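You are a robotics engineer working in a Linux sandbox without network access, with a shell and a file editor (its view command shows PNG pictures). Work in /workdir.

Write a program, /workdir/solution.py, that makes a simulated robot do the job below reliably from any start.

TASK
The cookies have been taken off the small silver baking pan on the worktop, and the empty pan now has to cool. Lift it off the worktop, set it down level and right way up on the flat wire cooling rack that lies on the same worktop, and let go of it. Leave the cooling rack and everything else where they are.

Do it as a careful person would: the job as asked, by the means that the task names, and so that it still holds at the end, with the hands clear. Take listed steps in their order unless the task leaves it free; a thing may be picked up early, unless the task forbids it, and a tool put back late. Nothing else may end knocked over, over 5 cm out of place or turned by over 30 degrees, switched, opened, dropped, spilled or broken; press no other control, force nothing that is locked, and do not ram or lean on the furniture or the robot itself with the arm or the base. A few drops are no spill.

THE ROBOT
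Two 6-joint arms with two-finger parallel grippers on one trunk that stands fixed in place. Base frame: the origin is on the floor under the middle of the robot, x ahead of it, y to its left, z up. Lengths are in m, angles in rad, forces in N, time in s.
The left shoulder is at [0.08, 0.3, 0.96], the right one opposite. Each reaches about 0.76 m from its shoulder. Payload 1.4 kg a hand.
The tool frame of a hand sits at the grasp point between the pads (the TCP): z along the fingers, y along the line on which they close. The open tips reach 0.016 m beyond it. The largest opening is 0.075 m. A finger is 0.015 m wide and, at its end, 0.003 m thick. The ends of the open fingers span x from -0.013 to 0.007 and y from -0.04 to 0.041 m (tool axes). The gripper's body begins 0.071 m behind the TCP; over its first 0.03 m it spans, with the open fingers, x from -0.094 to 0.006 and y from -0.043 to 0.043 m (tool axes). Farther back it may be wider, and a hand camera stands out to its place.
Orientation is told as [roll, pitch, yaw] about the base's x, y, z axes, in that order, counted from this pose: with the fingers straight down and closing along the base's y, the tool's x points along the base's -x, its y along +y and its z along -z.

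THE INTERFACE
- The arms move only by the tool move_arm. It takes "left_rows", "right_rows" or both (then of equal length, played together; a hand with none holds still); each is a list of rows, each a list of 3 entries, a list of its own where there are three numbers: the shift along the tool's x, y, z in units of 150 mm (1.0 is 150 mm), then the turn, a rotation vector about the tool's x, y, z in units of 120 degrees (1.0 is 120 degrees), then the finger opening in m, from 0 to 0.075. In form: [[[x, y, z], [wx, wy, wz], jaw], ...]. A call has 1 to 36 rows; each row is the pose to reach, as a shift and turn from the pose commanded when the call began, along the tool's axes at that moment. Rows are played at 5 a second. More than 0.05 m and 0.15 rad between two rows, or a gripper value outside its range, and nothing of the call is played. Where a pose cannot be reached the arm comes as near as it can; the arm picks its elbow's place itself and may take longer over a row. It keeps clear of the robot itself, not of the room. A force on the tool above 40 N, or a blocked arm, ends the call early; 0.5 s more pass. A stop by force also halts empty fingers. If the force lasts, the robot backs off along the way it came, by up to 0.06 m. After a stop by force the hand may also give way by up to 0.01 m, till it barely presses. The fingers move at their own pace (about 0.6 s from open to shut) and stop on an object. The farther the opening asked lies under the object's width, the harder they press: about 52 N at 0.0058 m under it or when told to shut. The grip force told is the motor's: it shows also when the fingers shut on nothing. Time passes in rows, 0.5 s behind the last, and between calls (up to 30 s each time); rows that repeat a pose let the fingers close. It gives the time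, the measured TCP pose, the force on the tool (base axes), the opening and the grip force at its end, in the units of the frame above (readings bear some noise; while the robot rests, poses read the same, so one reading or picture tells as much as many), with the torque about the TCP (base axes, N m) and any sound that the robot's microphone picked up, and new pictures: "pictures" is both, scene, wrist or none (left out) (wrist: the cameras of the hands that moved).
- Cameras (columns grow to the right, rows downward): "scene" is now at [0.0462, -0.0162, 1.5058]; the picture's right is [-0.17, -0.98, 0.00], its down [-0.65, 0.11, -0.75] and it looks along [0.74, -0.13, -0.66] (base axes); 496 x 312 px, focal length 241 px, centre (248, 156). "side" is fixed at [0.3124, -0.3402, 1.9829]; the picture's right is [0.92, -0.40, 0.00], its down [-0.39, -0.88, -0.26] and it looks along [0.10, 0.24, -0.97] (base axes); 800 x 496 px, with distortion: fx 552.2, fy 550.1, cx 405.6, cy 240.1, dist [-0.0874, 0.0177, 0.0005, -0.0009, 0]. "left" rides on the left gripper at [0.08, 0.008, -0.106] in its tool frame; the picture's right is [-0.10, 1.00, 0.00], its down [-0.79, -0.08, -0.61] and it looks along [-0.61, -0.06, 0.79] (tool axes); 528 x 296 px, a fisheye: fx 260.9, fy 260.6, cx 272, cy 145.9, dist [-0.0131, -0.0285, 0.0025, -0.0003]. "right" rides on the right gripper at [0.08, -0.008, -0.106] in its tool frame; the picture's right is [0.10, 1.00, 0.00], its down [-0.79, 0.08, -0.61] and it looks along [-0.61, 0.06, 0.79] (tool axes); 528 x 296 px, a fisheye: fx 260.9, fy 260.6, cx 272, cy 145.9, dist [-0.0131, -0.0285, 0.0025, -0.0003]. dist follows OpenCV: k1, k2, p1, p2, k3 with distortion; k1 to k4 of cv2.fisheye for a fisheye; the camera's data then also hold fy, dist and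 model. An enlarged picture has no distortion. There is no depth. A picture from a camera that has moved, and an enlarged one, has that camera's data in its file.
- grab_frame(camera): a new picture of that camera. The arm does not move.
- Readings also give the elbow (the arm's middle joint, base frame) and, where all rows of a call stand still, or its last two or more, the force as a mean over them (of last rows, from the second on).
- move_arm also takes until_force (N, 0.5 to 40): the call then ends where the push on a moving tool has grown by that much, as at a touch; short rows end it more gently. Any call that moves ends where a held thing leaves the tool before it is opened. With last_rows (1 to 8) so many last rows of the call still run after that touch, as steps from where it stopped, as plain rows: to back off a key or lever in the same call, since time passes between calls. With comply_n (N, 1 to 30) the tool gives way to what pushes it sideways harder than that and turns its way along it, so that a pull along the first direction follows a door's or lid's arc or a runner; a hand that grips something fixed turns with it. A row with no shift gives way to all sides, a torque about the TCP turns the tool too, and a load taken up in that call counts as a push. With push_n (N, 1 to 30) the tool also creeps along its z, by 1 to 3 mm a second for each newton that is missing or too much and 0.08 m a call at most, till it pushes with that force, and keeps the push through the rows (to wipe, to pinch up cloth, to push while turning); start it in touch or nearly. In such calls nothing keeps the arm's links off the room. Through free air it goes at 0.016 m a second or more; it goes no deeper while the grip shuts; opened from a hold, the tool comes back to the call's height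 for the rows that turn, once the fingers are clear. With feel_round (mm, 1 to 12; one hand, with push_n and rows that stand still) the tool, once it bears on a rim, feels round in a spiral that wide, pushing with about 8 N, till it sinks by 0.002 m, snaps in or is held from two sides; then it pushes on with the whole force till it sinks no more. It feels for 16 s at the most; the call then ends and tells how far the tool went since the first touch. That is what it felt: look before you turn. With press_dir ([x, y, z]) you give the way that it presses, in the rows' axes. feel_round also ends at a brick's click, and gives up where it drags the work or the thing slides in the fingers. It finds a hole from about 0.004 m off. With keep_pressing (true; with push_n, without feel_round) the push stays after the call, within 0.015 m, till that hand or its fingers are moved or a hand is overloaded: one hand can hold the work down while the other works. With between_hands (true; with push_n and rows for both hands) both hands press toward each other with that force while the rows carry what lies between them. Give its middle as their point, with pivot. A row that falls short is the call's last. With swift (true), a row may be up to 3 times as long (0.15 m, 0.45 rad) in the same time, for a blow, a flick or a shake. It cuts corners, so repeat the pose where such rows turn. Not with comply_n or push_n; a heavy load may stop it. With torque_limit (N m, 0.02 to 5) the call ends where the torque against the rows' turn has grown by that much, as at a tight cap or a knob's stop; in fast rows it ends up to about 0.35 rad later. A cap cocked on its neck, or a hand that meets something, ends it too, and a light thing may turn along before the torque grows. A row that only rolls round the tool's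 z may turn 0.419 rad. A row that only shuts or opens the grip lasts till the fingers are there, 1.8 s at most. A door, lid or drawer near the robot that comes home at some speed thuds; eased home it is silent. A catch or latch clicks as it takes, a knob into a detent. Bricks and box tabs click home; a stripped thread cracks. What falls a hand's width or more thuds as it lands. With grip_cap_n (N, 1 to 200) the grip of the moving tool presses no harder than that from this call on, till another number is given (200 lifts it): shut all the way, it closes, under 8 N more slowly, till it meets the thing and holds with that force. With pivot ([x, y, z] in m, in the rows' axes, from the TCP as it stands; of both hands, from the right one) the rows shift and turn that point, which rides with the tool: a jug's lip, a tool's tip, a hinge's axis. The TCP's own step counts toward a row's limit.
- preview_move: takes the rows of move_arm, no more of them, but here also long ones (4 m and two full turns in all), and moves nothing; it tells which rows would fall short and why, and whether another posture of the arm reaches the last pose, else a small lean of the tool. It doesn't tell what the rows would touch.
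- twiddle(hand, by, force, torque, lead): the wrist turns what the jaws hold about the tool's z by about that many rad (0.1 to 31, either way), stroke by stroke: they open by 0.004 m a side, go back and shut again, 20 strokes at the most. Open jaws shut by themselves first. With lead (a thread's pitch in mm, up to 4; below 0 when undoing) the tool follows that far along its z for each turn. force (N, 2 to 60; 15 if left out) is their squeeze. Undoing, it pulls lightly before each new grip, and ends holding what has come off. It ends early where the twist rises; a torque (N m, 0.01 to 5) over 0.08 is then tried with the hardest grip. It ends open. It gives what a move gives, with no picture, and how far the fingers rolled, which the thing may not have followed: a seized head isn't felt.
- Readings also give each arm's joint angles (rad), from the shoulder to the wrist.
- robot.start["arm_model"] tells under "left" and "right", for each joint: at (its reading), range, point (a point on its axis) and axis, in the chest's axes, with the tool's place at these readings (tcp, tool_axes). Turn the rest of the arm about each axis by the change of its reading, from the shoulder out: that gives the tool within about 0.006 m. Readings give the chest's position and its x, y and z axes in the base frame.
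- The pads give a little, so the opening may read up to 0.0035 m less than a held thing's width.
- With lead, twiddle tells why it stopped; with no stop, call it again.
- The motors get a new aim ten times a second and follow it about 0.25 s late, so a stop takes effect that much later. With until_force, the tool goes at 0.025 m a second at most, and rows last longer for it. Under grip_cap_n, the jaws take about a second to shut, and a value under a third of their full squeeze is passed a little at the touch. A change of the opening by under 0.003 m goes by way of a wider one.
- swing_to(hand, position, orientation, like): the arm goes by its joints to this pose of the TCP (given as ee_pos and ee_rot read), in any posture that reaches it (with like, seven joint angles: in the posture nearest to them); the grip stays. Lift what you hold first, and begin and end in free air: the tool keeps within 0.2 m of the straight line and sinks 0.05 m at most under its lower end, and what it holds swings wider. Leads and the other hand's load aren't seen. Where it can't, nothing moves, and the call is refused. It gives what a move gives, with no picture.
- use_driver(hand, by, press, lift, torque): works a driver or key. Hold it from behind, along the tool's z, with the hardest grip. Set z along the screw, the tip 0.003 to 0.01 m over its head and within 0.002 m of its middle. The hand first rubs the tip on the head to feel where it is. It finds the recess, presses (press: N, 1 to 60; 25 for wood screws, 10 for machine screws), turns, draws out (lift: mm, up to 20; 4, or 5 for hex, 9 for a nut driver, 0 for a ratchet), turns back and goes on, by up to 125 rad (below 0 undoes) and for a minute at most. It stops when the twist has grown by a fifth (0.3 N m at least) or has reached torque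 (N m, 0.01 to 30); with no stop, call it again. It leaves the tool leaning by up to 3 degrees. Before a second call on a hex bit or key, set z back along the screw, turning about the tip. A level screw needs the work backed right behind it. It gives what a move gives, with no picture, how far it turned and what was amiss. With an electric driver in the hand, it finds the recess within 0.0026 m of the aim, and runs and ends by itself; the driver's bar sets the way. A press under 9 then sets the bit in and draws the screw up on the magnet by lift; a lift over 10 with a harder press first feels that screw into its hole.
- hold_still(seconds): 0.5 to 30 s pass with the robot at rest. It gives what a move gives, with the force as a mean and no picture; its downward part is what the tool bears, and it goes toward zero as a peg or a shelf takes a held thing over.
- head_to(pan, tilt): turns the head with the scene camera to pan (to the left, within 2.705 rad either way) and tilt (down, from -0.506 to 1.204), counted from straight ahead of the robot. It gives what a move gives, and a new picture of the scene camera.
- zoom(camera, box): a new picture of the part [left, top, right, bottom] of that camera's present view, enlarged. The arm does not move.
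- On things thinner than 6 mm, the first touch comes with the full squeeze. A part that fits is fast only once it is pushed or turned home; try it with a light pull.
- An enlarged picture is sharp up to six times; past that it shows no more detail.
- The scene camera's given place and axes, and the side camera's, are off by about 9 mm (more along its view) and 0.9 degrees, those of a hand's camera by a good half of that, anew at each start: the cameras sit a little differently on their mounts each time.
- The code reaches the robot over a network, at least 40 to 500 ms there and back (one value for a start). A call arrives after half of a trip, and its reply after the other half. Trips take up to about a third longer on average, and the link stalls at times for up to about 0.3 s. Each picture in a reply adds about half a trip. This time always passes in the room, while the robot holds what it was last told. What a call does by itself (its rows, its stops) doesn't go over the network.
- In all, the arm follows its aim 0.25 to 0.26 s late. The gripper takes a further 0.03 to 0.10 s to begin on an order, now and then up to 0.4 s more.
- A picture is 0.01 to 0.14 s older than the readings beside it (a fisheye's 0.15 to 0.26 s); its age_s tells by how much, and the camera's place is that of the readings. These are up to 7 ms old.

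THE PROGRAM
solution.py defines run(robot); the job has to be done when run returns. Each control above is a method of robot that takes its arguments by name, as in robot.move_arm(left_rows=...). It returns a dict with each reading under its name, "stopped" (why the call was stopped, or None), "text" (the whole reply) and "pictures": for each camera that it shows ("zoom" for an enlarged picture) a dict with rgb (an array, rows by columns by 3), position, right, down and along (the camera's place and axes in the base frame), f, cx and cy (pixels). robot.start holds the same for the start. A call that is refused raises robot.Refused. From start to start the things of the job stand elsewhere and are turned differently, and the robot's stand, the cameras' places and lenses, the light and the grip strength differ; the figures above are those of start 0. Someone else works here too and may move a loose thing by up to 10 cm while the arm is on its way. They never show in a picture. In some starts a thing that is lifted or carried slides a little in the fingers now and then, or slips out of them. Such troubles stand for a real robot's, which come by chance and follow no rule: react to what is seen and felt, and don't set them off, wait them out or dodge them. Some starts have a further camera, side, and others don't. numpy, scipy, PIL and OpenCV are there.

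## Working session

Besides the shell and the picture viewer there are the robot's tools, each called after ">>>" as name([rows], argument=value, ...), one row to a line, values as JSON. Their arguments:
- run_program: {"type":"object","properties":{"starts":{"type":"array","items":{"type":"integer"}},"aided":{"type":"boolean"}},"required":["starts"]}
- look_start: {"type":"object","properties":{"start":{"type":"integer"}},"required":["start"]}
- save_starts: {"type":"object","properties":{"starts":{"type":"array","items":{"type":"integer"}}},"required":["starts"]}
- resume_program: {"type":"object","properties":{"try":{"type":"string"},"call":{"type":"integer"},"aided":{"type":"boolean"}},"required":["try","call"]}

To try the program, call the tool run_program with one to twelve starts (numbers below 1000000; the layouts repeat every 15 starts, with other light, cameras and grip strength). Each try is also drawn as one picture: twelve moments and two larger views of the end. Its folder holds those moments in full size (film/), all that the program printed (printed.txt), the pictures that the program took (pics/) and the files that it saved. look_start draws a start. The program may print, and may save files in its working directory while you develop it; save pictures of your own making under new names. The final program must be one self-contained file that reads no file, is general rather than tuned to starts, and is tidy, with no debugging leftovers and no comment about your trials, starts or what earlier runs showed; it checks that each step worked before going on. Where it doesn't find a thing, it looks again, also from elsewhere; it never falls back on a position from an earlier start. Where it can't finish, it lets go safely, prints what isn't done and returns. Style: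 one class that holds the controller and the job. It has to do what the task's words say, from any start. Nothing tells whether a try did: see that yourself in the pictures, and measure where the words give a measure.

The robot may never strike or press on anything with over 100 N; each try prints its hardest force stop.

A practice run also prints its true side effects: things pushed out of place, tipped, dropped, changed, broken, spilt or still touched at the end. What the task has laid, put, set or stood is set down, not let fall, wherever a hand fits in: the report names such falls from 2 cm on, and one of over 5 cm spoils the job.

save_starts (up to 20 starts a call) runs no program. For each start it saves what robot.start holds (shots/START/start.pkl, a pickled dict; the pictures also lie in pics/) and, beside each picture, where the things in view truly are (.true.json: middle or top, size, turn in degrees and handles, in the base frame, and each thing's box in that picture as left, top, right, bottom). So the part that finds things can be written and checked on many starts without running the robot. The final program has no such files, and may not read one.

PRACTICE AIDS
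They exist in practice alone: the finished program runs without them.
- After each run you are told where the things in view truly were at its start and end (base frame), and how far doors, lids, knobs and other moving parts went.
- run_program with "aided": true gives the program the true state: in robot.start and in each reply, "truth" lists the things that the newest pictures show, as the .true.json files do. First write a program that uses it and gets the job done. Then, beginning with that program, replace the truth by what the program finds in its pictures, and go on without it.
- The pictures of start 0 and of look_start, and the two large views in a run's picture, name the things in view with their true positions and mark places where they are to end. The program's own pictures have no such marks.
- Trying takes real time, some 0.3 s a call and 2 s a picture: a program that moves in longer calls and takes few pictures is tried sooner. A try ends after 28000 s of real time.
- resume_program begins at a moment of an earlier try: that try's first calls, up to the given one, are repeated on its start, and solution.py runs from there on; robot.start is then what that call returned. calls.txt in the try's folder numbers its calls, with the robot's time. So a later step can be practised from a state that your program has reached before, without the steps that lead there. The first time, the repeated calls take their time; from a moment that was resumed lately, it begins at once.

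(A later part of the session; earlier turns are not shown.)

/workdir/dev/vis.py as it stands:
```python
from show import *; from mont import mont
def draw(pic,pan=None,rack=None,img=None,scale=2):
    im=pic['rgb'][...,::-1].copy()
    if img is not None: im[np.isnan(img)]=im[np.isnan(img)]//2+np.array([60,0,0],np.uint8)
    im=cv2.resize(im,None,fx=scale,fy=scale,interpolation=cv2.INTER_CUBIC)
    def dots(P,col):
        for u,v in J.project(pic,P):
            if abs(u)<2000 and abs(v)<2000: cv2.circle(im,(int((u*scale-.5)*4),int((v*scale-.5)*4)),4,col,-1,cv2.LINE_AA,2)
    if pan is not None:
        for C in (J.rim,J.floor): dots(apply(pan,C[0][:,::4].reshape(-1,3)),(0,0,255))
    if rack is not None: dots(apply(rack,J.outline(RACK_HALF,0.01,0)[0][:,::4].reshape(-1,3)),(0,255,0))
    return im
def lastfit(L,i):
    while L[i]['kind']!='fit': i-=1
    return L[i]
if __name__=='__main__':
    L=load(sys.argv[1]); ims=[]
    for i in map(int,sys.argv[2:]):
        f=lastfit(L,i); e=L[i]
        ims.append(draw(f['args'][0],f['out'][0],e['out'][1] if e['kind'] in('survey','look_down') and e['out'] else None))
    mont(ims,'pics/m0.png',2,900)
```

```bash
cd /workdir; python3 dev/brief.py 013
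```

```text
runs/013_start10
   19 survey pan [ 525. -224.  900.] rel [ -54. -315.] 87 tilt 0.7 q 0.63 0.54 | 0.56 0.49 room -317
   grip right long lean 0
   wrist q min 0.45 0.33 0.29 | held a 38..40 bk -5..-0 al 5 gf 57 looks 15 | carry foot 34..43 tilt<=3; last foot 26
   170 survey pan [597. 102. 914.] rel [14. 11.] 136 tilt 0.9 q 0.59 0.44 | 0.58 0.54 room -29
   grip right long lean 23
   wrist q min 0.40 0.26 0.27 | held a 38..42 bk -7..-5 al 4 gf 57 looks 11 | carry foot 32..52 tilt<=3; last foot 28
   323 survey pan [558.  92. 913.] rel [-28.   1.] 171 tilt 0.8 q 0.59 0.50 | 0.58 0.53 room 16
runs/013_start11
   19 survey pan [ 502. -249.  926.] rel [-391.  -85.] 18 tilt 0.8 q 0.60 0.49 | 0.53 0.50 room -335
   grip right long lean 23
   wrist q min 0.47 0.37 0.29 | held a 37..43 bk -11..-6 al 5 gf 56 looks 15 | carry foot 30..40 tilt<=2; last foot 18
   166 survey pan [547. 152. 942.] rel [ 6. -3.] 10 tilt 0.5 q 0.59 0.51 | 0.55 0.47 room 13
runs/013_start12
   19 survey pan [ 664. -120.  906.] rel [  67. -317.] 18 tilt 0.3 q 0.61 0.55 | 0.56 0.52 room -312
   grip right short lean 23
   118 bad fit 0.38 0.25 0.20 12 ['transfer', 'carry']
   131 bad fit 0.39 0.31 0.18 12 ['transfer', 'carry']
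   134 bad fit 0.42 0.32 0.18 12 ['transfer', 'carry']
   wrist q min 0.35 0.15 0.12 | held a 37..50 bk -4..3 al 41 gf 54 looks 14 | carry foot 33..51 tilt<=2; last foot 45
   169 survey pan [607. 131. 925.] rel [ 14. -67.] 5 tilt 0.7 q 0.55 0.49 | 0.56 0.52 room -43
   grip left short lean 0
   253 bad fit 0.23 0.10 0.18 15 ['transfer', 'carry']
   271 bad fit 0.28 0.18 0.31 14 ['transfer', 'bear']
   wrist q min 0.30 0.14 0.24 | held a 37..52 bk -17..-7 al 18 gf 54 looks 10 | carry foot 16..36 tilt<=5; last foot 18
   307 survey pan [610. 231. 925.] rel [17. 34.] 4 tilt 0.9 q 0.52 0.41 | 0.59 0.52 room -9
   grip left short lean 0
   wrist q min 0.42 0.23 0.22 | held a 37..44 bk -5..-3 al 5 gf 54 looks 9 | carry foot 41..44 tilt<=1; last foot 35
   422 survey pan [599. 190. 923.] rel [ 6. -7.] -2 tilt 0.3 q 0.59 0.55 | 0.59 0.55 room 22
runs/013_start13
   19 survey pan [ 558. -147.  911.] rel [ -42. -307.] 80 tilt 0.4 q 0.62 0.49 | 0.54 0.48 room -315
   grip right long lean 0
   wrist q min 0.46 0.27 0.28 | held a 37..40 bk -6..-1 al 6 gf 54 looks 16 | carry foot 31..49 tilt<=2; last foot 28
   178 survey pan [612. 167. 930.] rel [15.  7.] 137 tilt 1.5 q 0.60 0.51 | 0.58 0.53 room -24
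   grip left short lean 0
   wrist q min 0.40 0.29 0.26 | held a 36..40 bk -7..-3 al 3 gf 54 looks 10 | carry foot 29..38 tilt<=3; last foot 30
   307 survey pan [610. 149. 928.] rel [ 10. -11.] 169 tilt 1.3 q 0.58 0.55 | 0.57 0.52 room 3
   grip left short lean 0
   wrist q min 0.50 0.33 0.28 | held a 37..43 bk -5..-3 al 6 gf 54 looks 9 | carry foot 35..44 tilt<=2; last foot 37
   430 survey pan [613. 163. 927.] rel [12.  2.] 178 tilt 2.1 q 0.54 0.47 | 0.56 0.53 room 26
runs/013_start14
   19 survey pan [ 514. -114.  918.] rel [ -56. -314.] 149 tilt 0.9 q 0.63 0.54 | 0.53 0.48 room -324
   grip left short lean 0
   wrist q min 0.47 0.35 0.30 | held a 37..42 bk -9..-3 al 5 gf 51 looks 15 | carry foot 37..49 tilt<=2; last foot 35
   176 survey pan [564. 201. 936.] rel [ 0. -0.] 1 tilt 1.2 q 0.53 0.47 | 0.54 0.49 room 31
runs/013_start6
   18 survey pan [ 528. -112.  914.] rel [ -15. -328.] 165 tilt 0.2 q 0.59 0.43 | 0.48 0.44 room -319
   grip left short lean 0
   68 bad fit 0.20 0.12 0.24 16 ['transfer', 'lift']
   93 bad fit 0.22 0.09 0.12 15 ['transfer', 'carry']
   96 bad fit 0.23 0.10 0.14 15 ['transfer', 'carry']
   105 STOPPED ['let_go', 'set_down', 'nudge', 'drive'] stopped in row 2 (left hand): the held thing left the tool; the commanded pose is now the measured one
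   wrist q min 0.23 0.10 0.14 | held a 37..51 bk -7..9 al 36 gf 56 looks 7 | carry foot -4..38 tilt<=12; last foot -4
   127 survey pan [562. -71. 914.] rel [  16. -286.] 164 tilt 0.6 q 0.58 0.37 | 0.48 0.42 room -278
   grip left short lean 0
   135 bad fit 0.30 0.10 0.31 21 ['transfer', 'approach']
   wrist q min 0.53 0.29 0.25 | held a 37..41 bk -11..-6 al 2 gf 56 looks 14 | carry foot 36..45 tilt<=4; last foot 33
   282 survey pan [589. 227. 933.] rel [36. 14.] 180 tilt 1.1 q 0.54 0.44 | 0.50 0.49 room 18
```

```bash
cd /workdir; python3 dev/show.py runs/013_start6 pinch lift carry bear let_go | head -40; echo; python3 dev/show.py runs/013_start12 pinch lift carry bear let_go
```

```text
18 survey pan [ 528.  -112.   914.5] 163 tilt 0.2 q 0.59 0.43 0.33 36 rack [553.  215.1] q 0.48 0.44 -2 cpu 2.4 scans [35.1 33.8  3.7  0.3 21.1 23.7]
   room -319
20 grip left [127.8   0. ] lean 0 cpu 1.3
 40 pinch    a 37 out  0.8 al  1.8 bk 20.6 q 0.59 0.45 0.30 n20 nose  0.3 roll  1.2 low   7 gap22.1 gf  0 Fz  2 | err [ 1.  0. 10.] yaw -1 tilt 0 foot   0
 44 pinch    a 37 out  0.5 al  1.6 bk 13.1 q 0.60 0.47 0.28 n21 nose  0.2 roll  1.0 low   8 gap22.1 gf  0 Fz  2 | err [ 1.  1. 11.] yaw -1 tilt 0 foot   0
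 48 pinch    a 37 out  0.4 al -0.6 bk  5.1 q 0.60 0.44 0.29 n20 nose  0.5 roll  1.2 low   7 gap22.1 gf  0 Fz  2 | err [ 1.  1. 10.] yaw -1 tilt 0 foot   0
 52 pinch    a 36 out  2.9 al -2.4 bk -0.1 q 0.62 0.47 0.28 n16 nose  0.5 roll  1.0 low   7 gap16.0 gf  0 Fz -1 | err [ 1.  1. 10.] yaw -1 tilt 0 foot   0
 56 pinch    a 37 out -1.1 al -0.3 bk -5.7 q 0.61 0.45 0.29 n16 nose  0.3 roll  0.9 low   9 gap16.0 gf  0 Fz  0 | err [ 0.  0. 11.] yaw -1 tilt 0 foot   0
 60 pinch    a 37 out  0.9 al  0.3 bk -6.0 q 0.61 0.47 0.29 n16 nose  0.3 roll  0.8 low   9 gap 7.7 gf 56 Fz  1 | err [ 1.  1. 11.] yaw -1 tilt 0 foot   0
 65 lift     a 37 out  1.3 al  0.3 bk -6.1 q 0.60 0.44 0.29 n16 nose  0.1 roll -0.1 low  12 gap 7.7 gf 56 Fz -1 | err [-0. -1. 12.] yaw -2 tilt 0 foot   0
 73 lift     a 44 out  1.1 al  4.1 bk -5.5 q 0.60 0.47 0.31 n15 nose -6.6 roll  0.0 low  14 gap 7.7 gf 56 Fz -4 | err [-0.  2. 12.] yaw -2 tilt 7 foot  -2
 77 lift     a 47 out  0.7 al  3.2 bk -6.3 q 0.59 0.42 0.30 n15 nose -4.3 roll -0.9 low  22 gap 7.7 gf 56 Fz -2 | err [-2.  2. 13.] yaw -2 tilt 5 foot   5
 81 lift     a 47 out  1.2 al  4.0 bk -6.4 q 0.64 0.51 0.32 n15 nose  0.8 roll -0.2 low  50 gap 7.7 gf 56 Fz -2 | err [-2.  3. 14.] yaw -1 tilt 1 foot  36
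86 moved_rack [16.2 16.2] [3. 1.] 2 
 90 carry    a 47 out  1.4 al  3.8 bk -6.9 q 0.65 0.51 0.31 n15 nose  1.2 roll -0.2 low  52 gap 7.7 gf 56 Fz -1 | err [-0.  5. 13.] yaw -1 tilt 1 foot  38
 98 carry    a 51 out-14.4 al-36.3 bk  9.4 q 0.23 0.10 0.14 n15 nose  1.2 roll -0.2 low  52 gap 6.6 gf 56 Fz  0 | err [-15. -28.  28.] yaw -0 tilt 12 foot  -4
101 let_go [423.5 -23.6 998.9] F [1.2, -2.4, 0.4] gap 0.0066
102 let_go [424.3 -23.2 998.6] F [2.7, -3.7, 2.0] gap 0.0066
103 let_go [425.5 -22.1 996.9] F [-2.2, 0.4, 1.1] gap 0.0066
104 let_go [425.6 -21.3 991.6] F [-1.6, 0.3, 2.3] gap 0.0066
105 STOPPED ['run', 'let_go', 'set_down', 'nudge', 'drive'] stopped in row 2 (left hand): the held thing left the tool; the commanded pose is now the measured one
105 let_go [424.4 -21.8 986.2] F [-0.5, 0.2, -0.8] gap 0.0
106 let_go [424.4 -21.8 986.2] F [-0.6, -0.8, 0.3] gap 0.0179
107 let_go [412.  -17.7 996.7] F [2.6, -2.6, 0.2] gap 0.02
108 let_go [ 389.8   -9.9 1013.4] F [2.1, -2.6, -0.2] gap 0.0301
109 let_go [ 359.1    1.9 1040.4] F [2.9, -3.5, 0.5] gap 0.0499
127 survey pan [561.6 -70.7 914.2] 163 tilt 0.6 q 0.58 0.37 0.32 36 rack [553.9 215.3] q 0.48 0.42 -2 cpu 3.4 scans [27.3 34.1  9.4  0.4 21.2 23.8]
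   room -278
129 grip left [127.8   0. ] lean 0 cpu 1.7
156 pinch    a 37 out  2.2 al -0.6 bk 18.6 q 0.64 0.59 0.27 n21 nose  0.9 roll  0.5 low   5 gap22.1 gf  0 Fz  0 | err [ 2. -6.  8.] yaw -0 tilt 0 foot   0
160 pinch    a 37 out  0.8 al  0.1 bk 10.7 q 0.63 0.55 0.28 n21 nose  1.0 roll  0.4 low   5 gap22.1 gf  0 Fz  0 | err [ 2. -5.  8.] yaw -0 tilt 0 foot   0
164 pinch    a 37 out  0.4 al -2.1 bk  3.2 q 0.65 0.56 0.29 n20 nose  1.0 roll  0.5 low   5 gap22.1 gf  0 Fz -0 | err [ 2. -6.  8.] yaw -0 tilt 0 foot   0
168 pinch    a 37 out -2.3 al  0.8 bk -0.6 q 0.63 0.51 0.28 n18 nose  1.1 roll  0.5 low   5 gap16.0 gf  0 Fz -1 | err [ 2. -7.  8.] yaw -0 tilt 0 foot   0
172 pinch    a 38 out -1.8 al  2.4 bk -3.9 q 0.64 0.54 0.28 n17 nose  1.0 roll  0.5 low   5 gap16.0 gf  0 Fz  2 | err [ 3. -6.  8.] yaw -0 tilt 0 foot   0
176 pinch    a 37 out -1.9 al  0.8 bk -6.9 q 0.65 0.53 0.27 n15 nose  1.0 roll  0.5 low   5 gap16.0 gf  0 Fz  2 | err [ 1. -6.  8.] yaw -0 tilt 0 foot   0
180 pinch    a 37 out  1.1 al  1.5 bk -6.7 q 0.65 0.54 0.29 n16 nose  0.9 roll  0.5 low   5 gap 7.2 gf 56 Fz  0 | err [ 2. -5.  8.] yaw -1 tilt 0 foot   0
185 lift     a 37 out  1.3 al  1.2 bk -6.6 q 0.66 0.56 0.29 n16 nose  0.0 roll -0.3 low   9 gap 7.0 gf 56 Fz -1 | err [ 1. -7.  9.] yaw -1 tilt 0 foot   0
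190 lift     a 41 out  1.0 al  0.9 bk -5.7 q 0.64 0.53 0.30 n15 nose -4.6 roll -0.7 low  10 gap 7.2 gf 56 Fz -4 | err [ 3. -7. 10.] yaw -1 tilt 5 foot  -2
194 lift     a 41 out  0.5 al -0.4 bk -6.9 q 0.63 0.51 0.28 n16 nose -1.1 roll -0.7 low  37 gap 7.2 gf 56 Fz -2 | err [ -1. -11.  11.] yaw -2 tilt 2 foot  26
198 lift     a 41 out  0.8 al -1.0 bk -7.0 q 0.63 0.53 0.28 n16 nose  0.8 roll  0.1 low  46 gap 7.2 gf 56 Fz -1 | err [ -1. -10.  11.] yaw -1 tilt 1 foot  34

19 survey pan [ 664.2 -119.6  906.2] 18 tilt 0.3 q 0.61 0.55 0.29 36 rack [591.9 196.7] q 0.56 0.52 1 cpu 2.8 scans [42.2 40.5 12.   1.6 29.9 30.8]
   room -312
21 grip right [-127.8    0. ] lean 23 cpu 1.1
 45 pinch    a 37 out  0.6 al -3.1 bk 17.8 q 0.44 0.28 0.20 n17 nose -1.8 roll -0.9 low -12 gap22.0 gf  0 Fz -1 | err [-2. -0. -7.] yaw  1 tilt 0 foot   0
 49 pinch    a 37 out  0.9 al -1.6 bk 10.5 q 0.46 0.27 0.19 n19 nose -1.7 roll -0.8 low -12 gap22.0 gf  0 Fz -0 | err [-1. -1. -7.] yaw  1 tilt 0 foot   0
 53 pinch    a 37 out  0.6 al  1.1 bk  2.7 q 0.43 0.22 0.21 n19 nose -1.7 roll -0.8 low -12 gap22.0 gf  0 Fz -0 | err [-0. -1. -7.] yaw  1 tilt 0 foot   0
 57 pinch    a 38 out -0.9 al  1.1 bk  0.7 q 0.43 0.28 0.17 n17 nose -1.9 roll -1.0 low -12 gap16.0 gf  0 Fz  1 | err [ 0.  0. -7.] yaw  1 tilt 0 foot   0
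 61 pinch    a 37 out -1.0 al  2.0 bk -4.4 q 0.42 0.22 0.21 n17 nose -1.7 roll -0.8 low -11 gap16.0 gf  0 Fz -1 | err [-1.  2. -7.] yaw  1 tilt 0 foot   0
 65 pinch    a 37 out -1.8 al  1.3 bk -4.1 q 0.41 0.24 0.19 n14 nose -1.9 roll -1.1 low -13 gap 7.8 gf 54 Fz -0 | err [-1.  1. -8.] yaw  1 tilt 0 foot   0
 70 lift     a 37 out -1.8 al  1.0 bk -3.1 q 0.39 0.19 0.21 n14 nose  0.0 roll -0.5 low  -7 gap 7.8 gf 54 Fz -2 | err [ 0.  1. -7.] yaw  1 tilt 0 foot   0
 75 lift     a 43 out -2.7 al  1.9 bk -3.4 q 0.43 0.34 0.12 n13 nose -6.3 roll -1.0 low  -6 gap 7.9 gf 54 Fz -4 | err [-2.  5. -6.] yaw  2 tilt 7 foot  -2
 79 lift     a 45 out -2.4 al  0.7 bk -3.4 q 0.35 0.15 0.21 n13 nose -4.5 roll  0.3 low   2 gap 7.9 gf 54 Fz -4 | err [-0.  1. -6.] yaw  1 tilt 5 foot   6
 83 lift     a 45 out -2.9 al  1.5 bk -3.2 q 0.45 0.32 0.17 n13 nose  1.0 roll  0.2 low  28 gap 7.9 gf 54 Fz -2 | err [-1.  2. -6.] yaw  2 tilt 0 foot  37
88 moved_rack [31.1 31.1] [-1.  1.] -1 
 92 carry    a 45 out -2.7 al  1.3 bk -2.4 q 0.45 0.31 0.18 n13 nose  0.6 roll -0.3 low  28 gap 7.9 gf 54 Fz -3 | err [-0.  5. -7.] yaw  2 tilt 0 foot  36
 97 carry    a 45 out -2.6 al -0.3 bk -3.8 q 0.50 0.42 0.18 n13 nose  0.5 roll -0.2 low  32 gap 7.9 gf 54 Fz -3 | err [-0.  2. -7.] yaw  2 tilt 0 foot  40
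102 carry    a 45 out -3.6 al -1.3 bk -1.7 q 0.47 0.38 0.20 n13 nose  2.2 roll  0.8 low  36 gap 7.9 gf 54 Fz -3 | err [ 1.  3. -9.] yaw  3 tilt 2 foot  46
107 carry    a 48 out -3.2 al -2.6 bk  0.1 q 0.48 0.36 0.20 n13 nose -1.3 roll  0.1 low  29 gap 8.0 gf 54 Fz -4 | err [-0.  1. -9.] yaw  3 tilt 2 foot  36
111 carry    a 48 out -2.4 al -2.1 bk -1.6 q 0.49 0.37 0.19 n13 nose -0.3 roll  0.3 low  26 gap 8.0 gf 54 Fz -3 | err [ 1.  0. -8.] yaw  2 tilt 1 foot  33
115 carry    a 48 out -2.7 al -3.2 bk -0.9 q 0.46 0.33 0.19 n13 nose  0.7 roll  0.2 low  31 gap 8.0 gf 54 Fz -2 | err [ 1. -0. -8.] yaw  3 tilt 0 foot  40
123 carry    a 50 out -4.0 al  0.8 bk  1.1 q 0.39 0.23 0.17 n13 nose  0.9 roll  0.8 low  39 gap 8.0 gf 54 Fz -3 | err [ -0.   3. -10.] yaw  3 tilt 0 foot  51
128 carry    a 50 out -3.4 al  1.1 bk  0.1 q 0.41 0.29 0.19 n13 nose  1.7 roll  0.3 low  40 gap 8.0 gf 54 Fz -3 | err [ 0.  1. -9.] yaw  2 tilt 2 foot  48
136 carry    a 50 out  1.4 al-41.4 bk  3.0 q 0.42 0.32 0.18 n12 nose  1.7 roll  0.3 low  40 gap 8.0 gf 54 Fz -3 | err [  9. -35.  -6.] yaw  5 tilt 1 foot  45
139 let_go [474.9 109.4 973.1] F [-2.7, -4.5, -2.7] gap 0.008
140 let_go [474.4 109.3 967.8] F [-3.7, -5.5, -3.4] gap 0.008
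141 let_go [474.4 109.6 966.8] F [-2.4, -1.2, -0.5] gap 0.008
142 let_go [474.7 109.4 964. ] F [-0.2, -0.7, -0.2] gap 0.008
143 let_go [474.6 108.1 957. ] F [-4.3, -4.5, -2.0] gap 0.008
144 let_go [474.8 108.9 952.8] F [0.2, 0.3, -1.2] gap 0.008
145 let_go [475.1 110.  950.4] F [-0.2, 0.5, -0.3] gap 0.008
146 let_go [476.  111.1 949.3] F [0.4, 0.0, 0.2] gap 0.008
147 let_go [476.9 111.9 949.4] F [-0.1, 0.5, 1.5] gap 0.008
148 let_go [476.1 112.1 949.1] F [0.4, -0.8, 0.3] gap 0.018
149 let_go [471.1 113.8 961. ] F [3.2, 3.5, -1.4] gap 0.02
150 let_go [446.3 111.4 988.5] F [3.3, 3.5, 0.6] gap 0.03
151 let_go [ 408.1  105.4 1010.4] F [2.2, 2.4, -1.4] gap 0.05
169 survey pan [606.6 131.  924.8] 6 tilt 0.7 q 0.55 0.49 0.28 36 rack [592.1 197.6] q 0.56 0.52 1 cpu 2.6 scans [ 0.9 43.5 42.5  1.7 14.5 15.8]
   room -43
171 grip left [-127.8    0. ] lean 0 cpu 1.0
195 pinch    a 37 out -2.0 al -2.1 bk 23.3 q 0.51 0.29 0.25 n20 nose  1.6 roll  4.6 low  21 gap22.0 gf  0 Fz  1 | err [-2.  4. 12.] yaw  1 tilt 0 foot  18
199 pinch    a 37 out -1.2 al  1.2 bk 14.7 q 0.49 0.30 0.26 n20 nose  1.5 roll  4.6 low  21 gap22.0 gf  0 Fz  2 | err [-3.  5. 12.] yaw  1 tilt 0 foot  18
203 pinch    a 37 out  1.2 al -0.9 bk  6.2 q 0.49 0.30 0.27 n18 nose  1.7 roll  4.5 low  21 gap22.0 gf  0 Fz -0 | err [-3.  6. 12.] yaw  2 tilt 0 foot  18
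207 pinch    a 36 out  4.0 al -0.9 bk -0.2 q 0.45 0.31 0.25 n16 nose  1.7 roll  4.4 low  21 gap16.0 gf  0 Fz -2 | err [-4.  7. 13.] yaw  2 tilt 0 foot  18
211 pinch    a 37 out -1.0 al  1.3 bk -3.4 q 0.45 0.29 0.25 n16 nose  2.0 roll  4.4 low  20 gap16.0 gf  0 Fz -0 | err [-4.  6. 12.] yaw  2 tilt 0 foot  18
215 pinch    a 37 out -2.6 al  3.4 bk -3.4 q 0.44 0.26 0.26 n16 nose  1.9 roll  4.7 low  18 gap16.0 gf  1 Fz  2 | err [-3.  7. 10.] yaw  2 tilt 0 foot  18
219 pinch    a 38 out -1.6 al  0.0 bk -6.3 q 0.44 0.28 0.25 n16 nose  2.0 roll  4.8 low  19 gap16.0 gf  0 Fz  2 | err [-1.  7. 11.] yaw  2 tilt 0 foot  18
223 pinch    a 37 out  0.5 al -0.4 bk -7.2 q 0.45 0.28 0.26 n16 nose  2.0 roll  4.8 low  19 gap 7.1 gf 54 Fz -0 | err [-3.  8. 10.] yaw  2 tilt 0 foot  18
228 lift     a 38 out  1.6 al -1.1 bk -8.8 q 0.47 0.32 0.25 n16 nose -0.3 roll -0.1 low  31 gap 7.1 gf 54 Fz -2 | err [-4.  5. 13.] yaw  2 tilt 0 foot  18
233 lift     a 39 out  1.1 al -0.7 bk -8.9 q 0.45 0.31 0.25 n15 nose -1.7 roll -1.1 low  32 gap 7.1 gf 54 Fz -4 | err [-3.  4. 13.] yaw  2 tilt 2 foot  17
237 lift     a 41 out  1.5 al -0.3 bk -8.5 q 0.48 0.31 0.26 n15 nose -2.2 roll -0.6 low  35 gap 7.2 gf 54 Fz -4 | err [-3.  4. 14.] yaw  3 tilt 2 foot  20
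241 lift     a 40 out  1.4 al  0.0 bk -8.4 q 0.45 0.31 0.27 n15 nose  1.0 roll -0.0 low  49 gap 7.2 gf 54 Fz -2 | err [-4.  5. 14.] yaw  3 tilt 1 foot  35
246 moved_rack [2.4 2.4] [3. 5.] -1 
250 carry    a 40 out  1.2 al  0.1 bk -9.7 q 0.52 0.32 0.28 n15 nose  1.4 roll -1.2 low  51 gap 7.2 gf 54 Fz -1 | err [-4.  7. 16.] yaw  2 tilt 1 foot  36
258 carry    a 46 out  1.3 al-12.6 bk-14.9 q 0.38 0.31 0.31 n14 nose -1.3 roll  0.6 low  67 gap 7.5 gf 54 Fz  1 | err [-18.  -7.  41.] yaw  1 tilt 5 foot  16
263 carry    a 46 out  1.8 al-13.3 bk-15.1 q 0.30 0.26 0.32 n14 nose  1.5 roll  1.0 low  60 gap 7.5 gf 54 Fz  0 | err [-21.  -6.  40.] yaw  0 tilt 3 foot  17
265 carried to [0. 0.] 0
269 moved_rack [4.7 4.7] [-5. -5.] -1 
276 bear     a 50 out -0.4 al-17.3 bk-15.9 q 0.38 0.23 0.28 n15 nose -1.0 roll  4.2 low  41 gap 7.5 gf 54 Fz  2 | err [-24. -20.  28.] yaw -3 tilt 2 foot  17
280 bear     a 52 out -1.0 al-18.0 bk-17.1 q 0.33 0.14 0.24 n15 nose -1.2 roll  0.6 low  41 gap 7.5 gf 54 Fz  3 | err [-25. -26.  27.] yaw -5 tilt 0 foot  18
282 let_go [474.2 220.1 963.9] F [-3.7, 2.1, 3.9] gap 0.0075
283 let_go [475.3 220.8 963.3] F [-3.6, 1.4, 4.1] gap 0.0075
284 let_go [477.8 221.  963.2] F [-2.0, 0.2, 5.6] gap 0.0075
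285 let_go [480.6 220.8 962.8] F [-2.0, 0.3, 7.2] gap 0.0075
286 let_go [480.6 221.8 956.5] F [0.4, -0.4, 4.2] gap 0.0187
287 let_go [463.4 222.5 957.3] F [4.6, -1.6, 1.3] gap 0.0202
288 let_go [434.5 220.7 967.3] F [2.2, 0.9, -0.9] gap 0.0302
289 let_go [ 406.   216.1 1005. ] F [1.0, 1.1, -2.4] gap 0.0502
307 survey pan [609.7 230.6 924.8] 5 tilt 0.9 q 0.52 0.41 0.27 36 rack [593.  196.8] q 0.59 0.52 1 cpu 2.9 scans [ 0.1 42.4 41.2  1.6 11.9 12.8]
   room -9
309 grip left [-127.8    0. ] lean 0 cpu 1.1
329 pinch    a 36 out  2.1 al  0.9 bk 20.5 q 0.42 0.23 0.29 n20 nose  3.0 roll  3.1 low  21 gap22.0 gf  0 Fz -0 | err [-2.  6. 13.] yaw  3 tilt 0 foot  18
333 pinch    a 38 out -2.7 al  1.5 bk 13.0 q 0.47 0.28 0.26 n19 nose  2.5 roll  3.1 low  22 gap22.0 gf  0 Fz  3 | err [-0.  5. 13.] yaw  3 tilt 0 foot  18
337 pinch    a 37 out  1.5 al -4.1 bk  1.6 q 0.51 0.37 0.22 n19 nose  2.2 roll  3.3 low  24 gap22.0 gf  0 Fz  1 | err [-2.  1. 14.] yaw  3 tilt 0 foot  18
341 pinch    a 37 out  2.0 al -2.1 bk -5.9 q 0.49 0.41 0.24 n15 nose  2.2 roll  3.1 low  25 gap16.0 gf  0 Fz -2 | err [-2.  1. 15.] yaw  3 tilt 0 foot  18
345 pinch    a 37 out  1.1 al -2.9 bk -5.1 q 0.48 0.40 0.24 n16 nose  2.3 roll  2.9 low  24 gap 7.5 gf 54 Fz -0 | err [-3.  1. 13.] yaw  2 tilt 0 foot  18
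350 lift     a 37 out -0.3 al -5.5 bk -5.5 q 0.44 0.32 0.23 n15 nose -0.1 roll -0.3 low  34 gap 7.4 gf 54 Fz -5 | err [-3. -8. 15.] yaw  1 tilt 1 foot  18
355 lift     a 40 out -0.1 al -3.6 bk -4.6 q 0.48 0.41 0.27 n16 nose -2.8 roll -0.2 low  35 gap 7.5 gf 54 Fz -6 | err [-2. -3. 15.] yaw  1 tilt 4 foot  17
359 lift     a 43 out  0.7 al -3.6 bk -3.9 q 0.46 0.35 0.25 n16 nose -4.0 roll  0.1 low  34 gap 7.5 gf 54 Fz -1 | err [-1. -1. 15.] yaw  2 tilt 5 foot  17
363 lift     a 43 out  0.6 al -4.5 bk -4.8 q 0.44 0.30 0.23 n16 nose -0.5 roll -0.8 low  44 gap 7.5 gf 54 Fz -2 | err [-3. -2. 17.] yaw  3 tilt 1 foot  26
367 lift     a 43 out  0.6 al -2.2 bk -3.6 q 0.48 0.25 0.27 n15 nose  1.3 roll -0.2 low  52 gap 7.5 gf 54 Fz -1 | err [-3.  2. 16.] yaw  3 tilt 0 foot  37
372 moved_rack [8.5 8.5] [-5. -5.] -1 
376 carry    a 44 out  1.6 al -1.0 bk -3.2 q 0.44 0.23 0.27 n15 nose  1.3 roll  0.7 low  56 gap 7.5 gf 54 Fz -4 | err [-2.  2. 16.] yaw  3 tilt 1 foot  41
381 carry    a 44 out  1.4 al  0.6 bk -2.7 q 0.54 0.37 0.29 n15 nose  1.3 roll  0.4 low  59 gap 7.5 gf 54 Fz -2 | err [-1.  3. 16.] yaw  3 tilt 1 foot  44
383 carried to [0. 0.] -0
387 moved_rack [4.5 4.5] [-5. -5.] -1 
391 bear     a 44 out  1.9 al  0.4 bk -2.7 q 0.49 0.32 0.30 n15 nose  0.4 roll  0.0 low  51 gap 7.5 gf 54 Fz -1 | err [-1.  3. 15.] yaw  3 tilt 1 foot  35
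393 let_go [455.7 192.7 969.8] F [0.5, 0.0, -0.9] gap 0.0075
394 let_go [455.6 192.4 965.5] F [0.2, -0.5, -0.1] gap 0.0075
395 let_go [456.1 192.9 962.5] F [0.4, -0.1, -0.1] gap 0.0075
396 let_go [457.2 192.4 961. ] F [-0.2, 0.0, 1.1] gap 0.0075
397 let_go [458.6 191.4 957.7] F [-0.1, -0.3, 0.1] gap 0.0075
398 let_go [459.5 190.9 955.7] F [0.1, 0.5, 1.8] gap 0.0075
399 let_go [460.7 191.  955.1] F [-4.8, 1.7, 2.6] gap 0.0075
400 let_go [464.4 190.5 955. ] F [-1.6, 0.5, 4.3] gap 0.0075
401 let_go [467.  189.9 956.3] F [0.1, -0.5, 1.7] gap 0.0175
402 let_go [455.2 189.1 965.6] F [2.8, -0.7, 0.7] gap 0.0205
403 let_go [433.7 191.7 985.5] F [3.4, -1.6, 0.7] gap 0.0305
404 let_go [ 397.7  192.4 1013.7] F [2.6, -0.9, -0.1] gap 0.0505
422 survey pan [599.4 190.4 923.5] -1 tilt 0.3 q 0.59 0.55 0.26 36 rack [593.  197.1] q 0.59 0.55 1 cpu 2.3 scans [ 0.1 49.9 49.3  1.7  9.7 10.7]
   room 22
```

```bash
cd /workdir; python3 dev/vis.py runs/013_start12 115 118 128 131 134 250 253 258 && cp pics/m0.png pics/m1.png;  python3 dev/vis.py runs/013_start6 65 68 73 90 93 96
```

```text
(no output)
```

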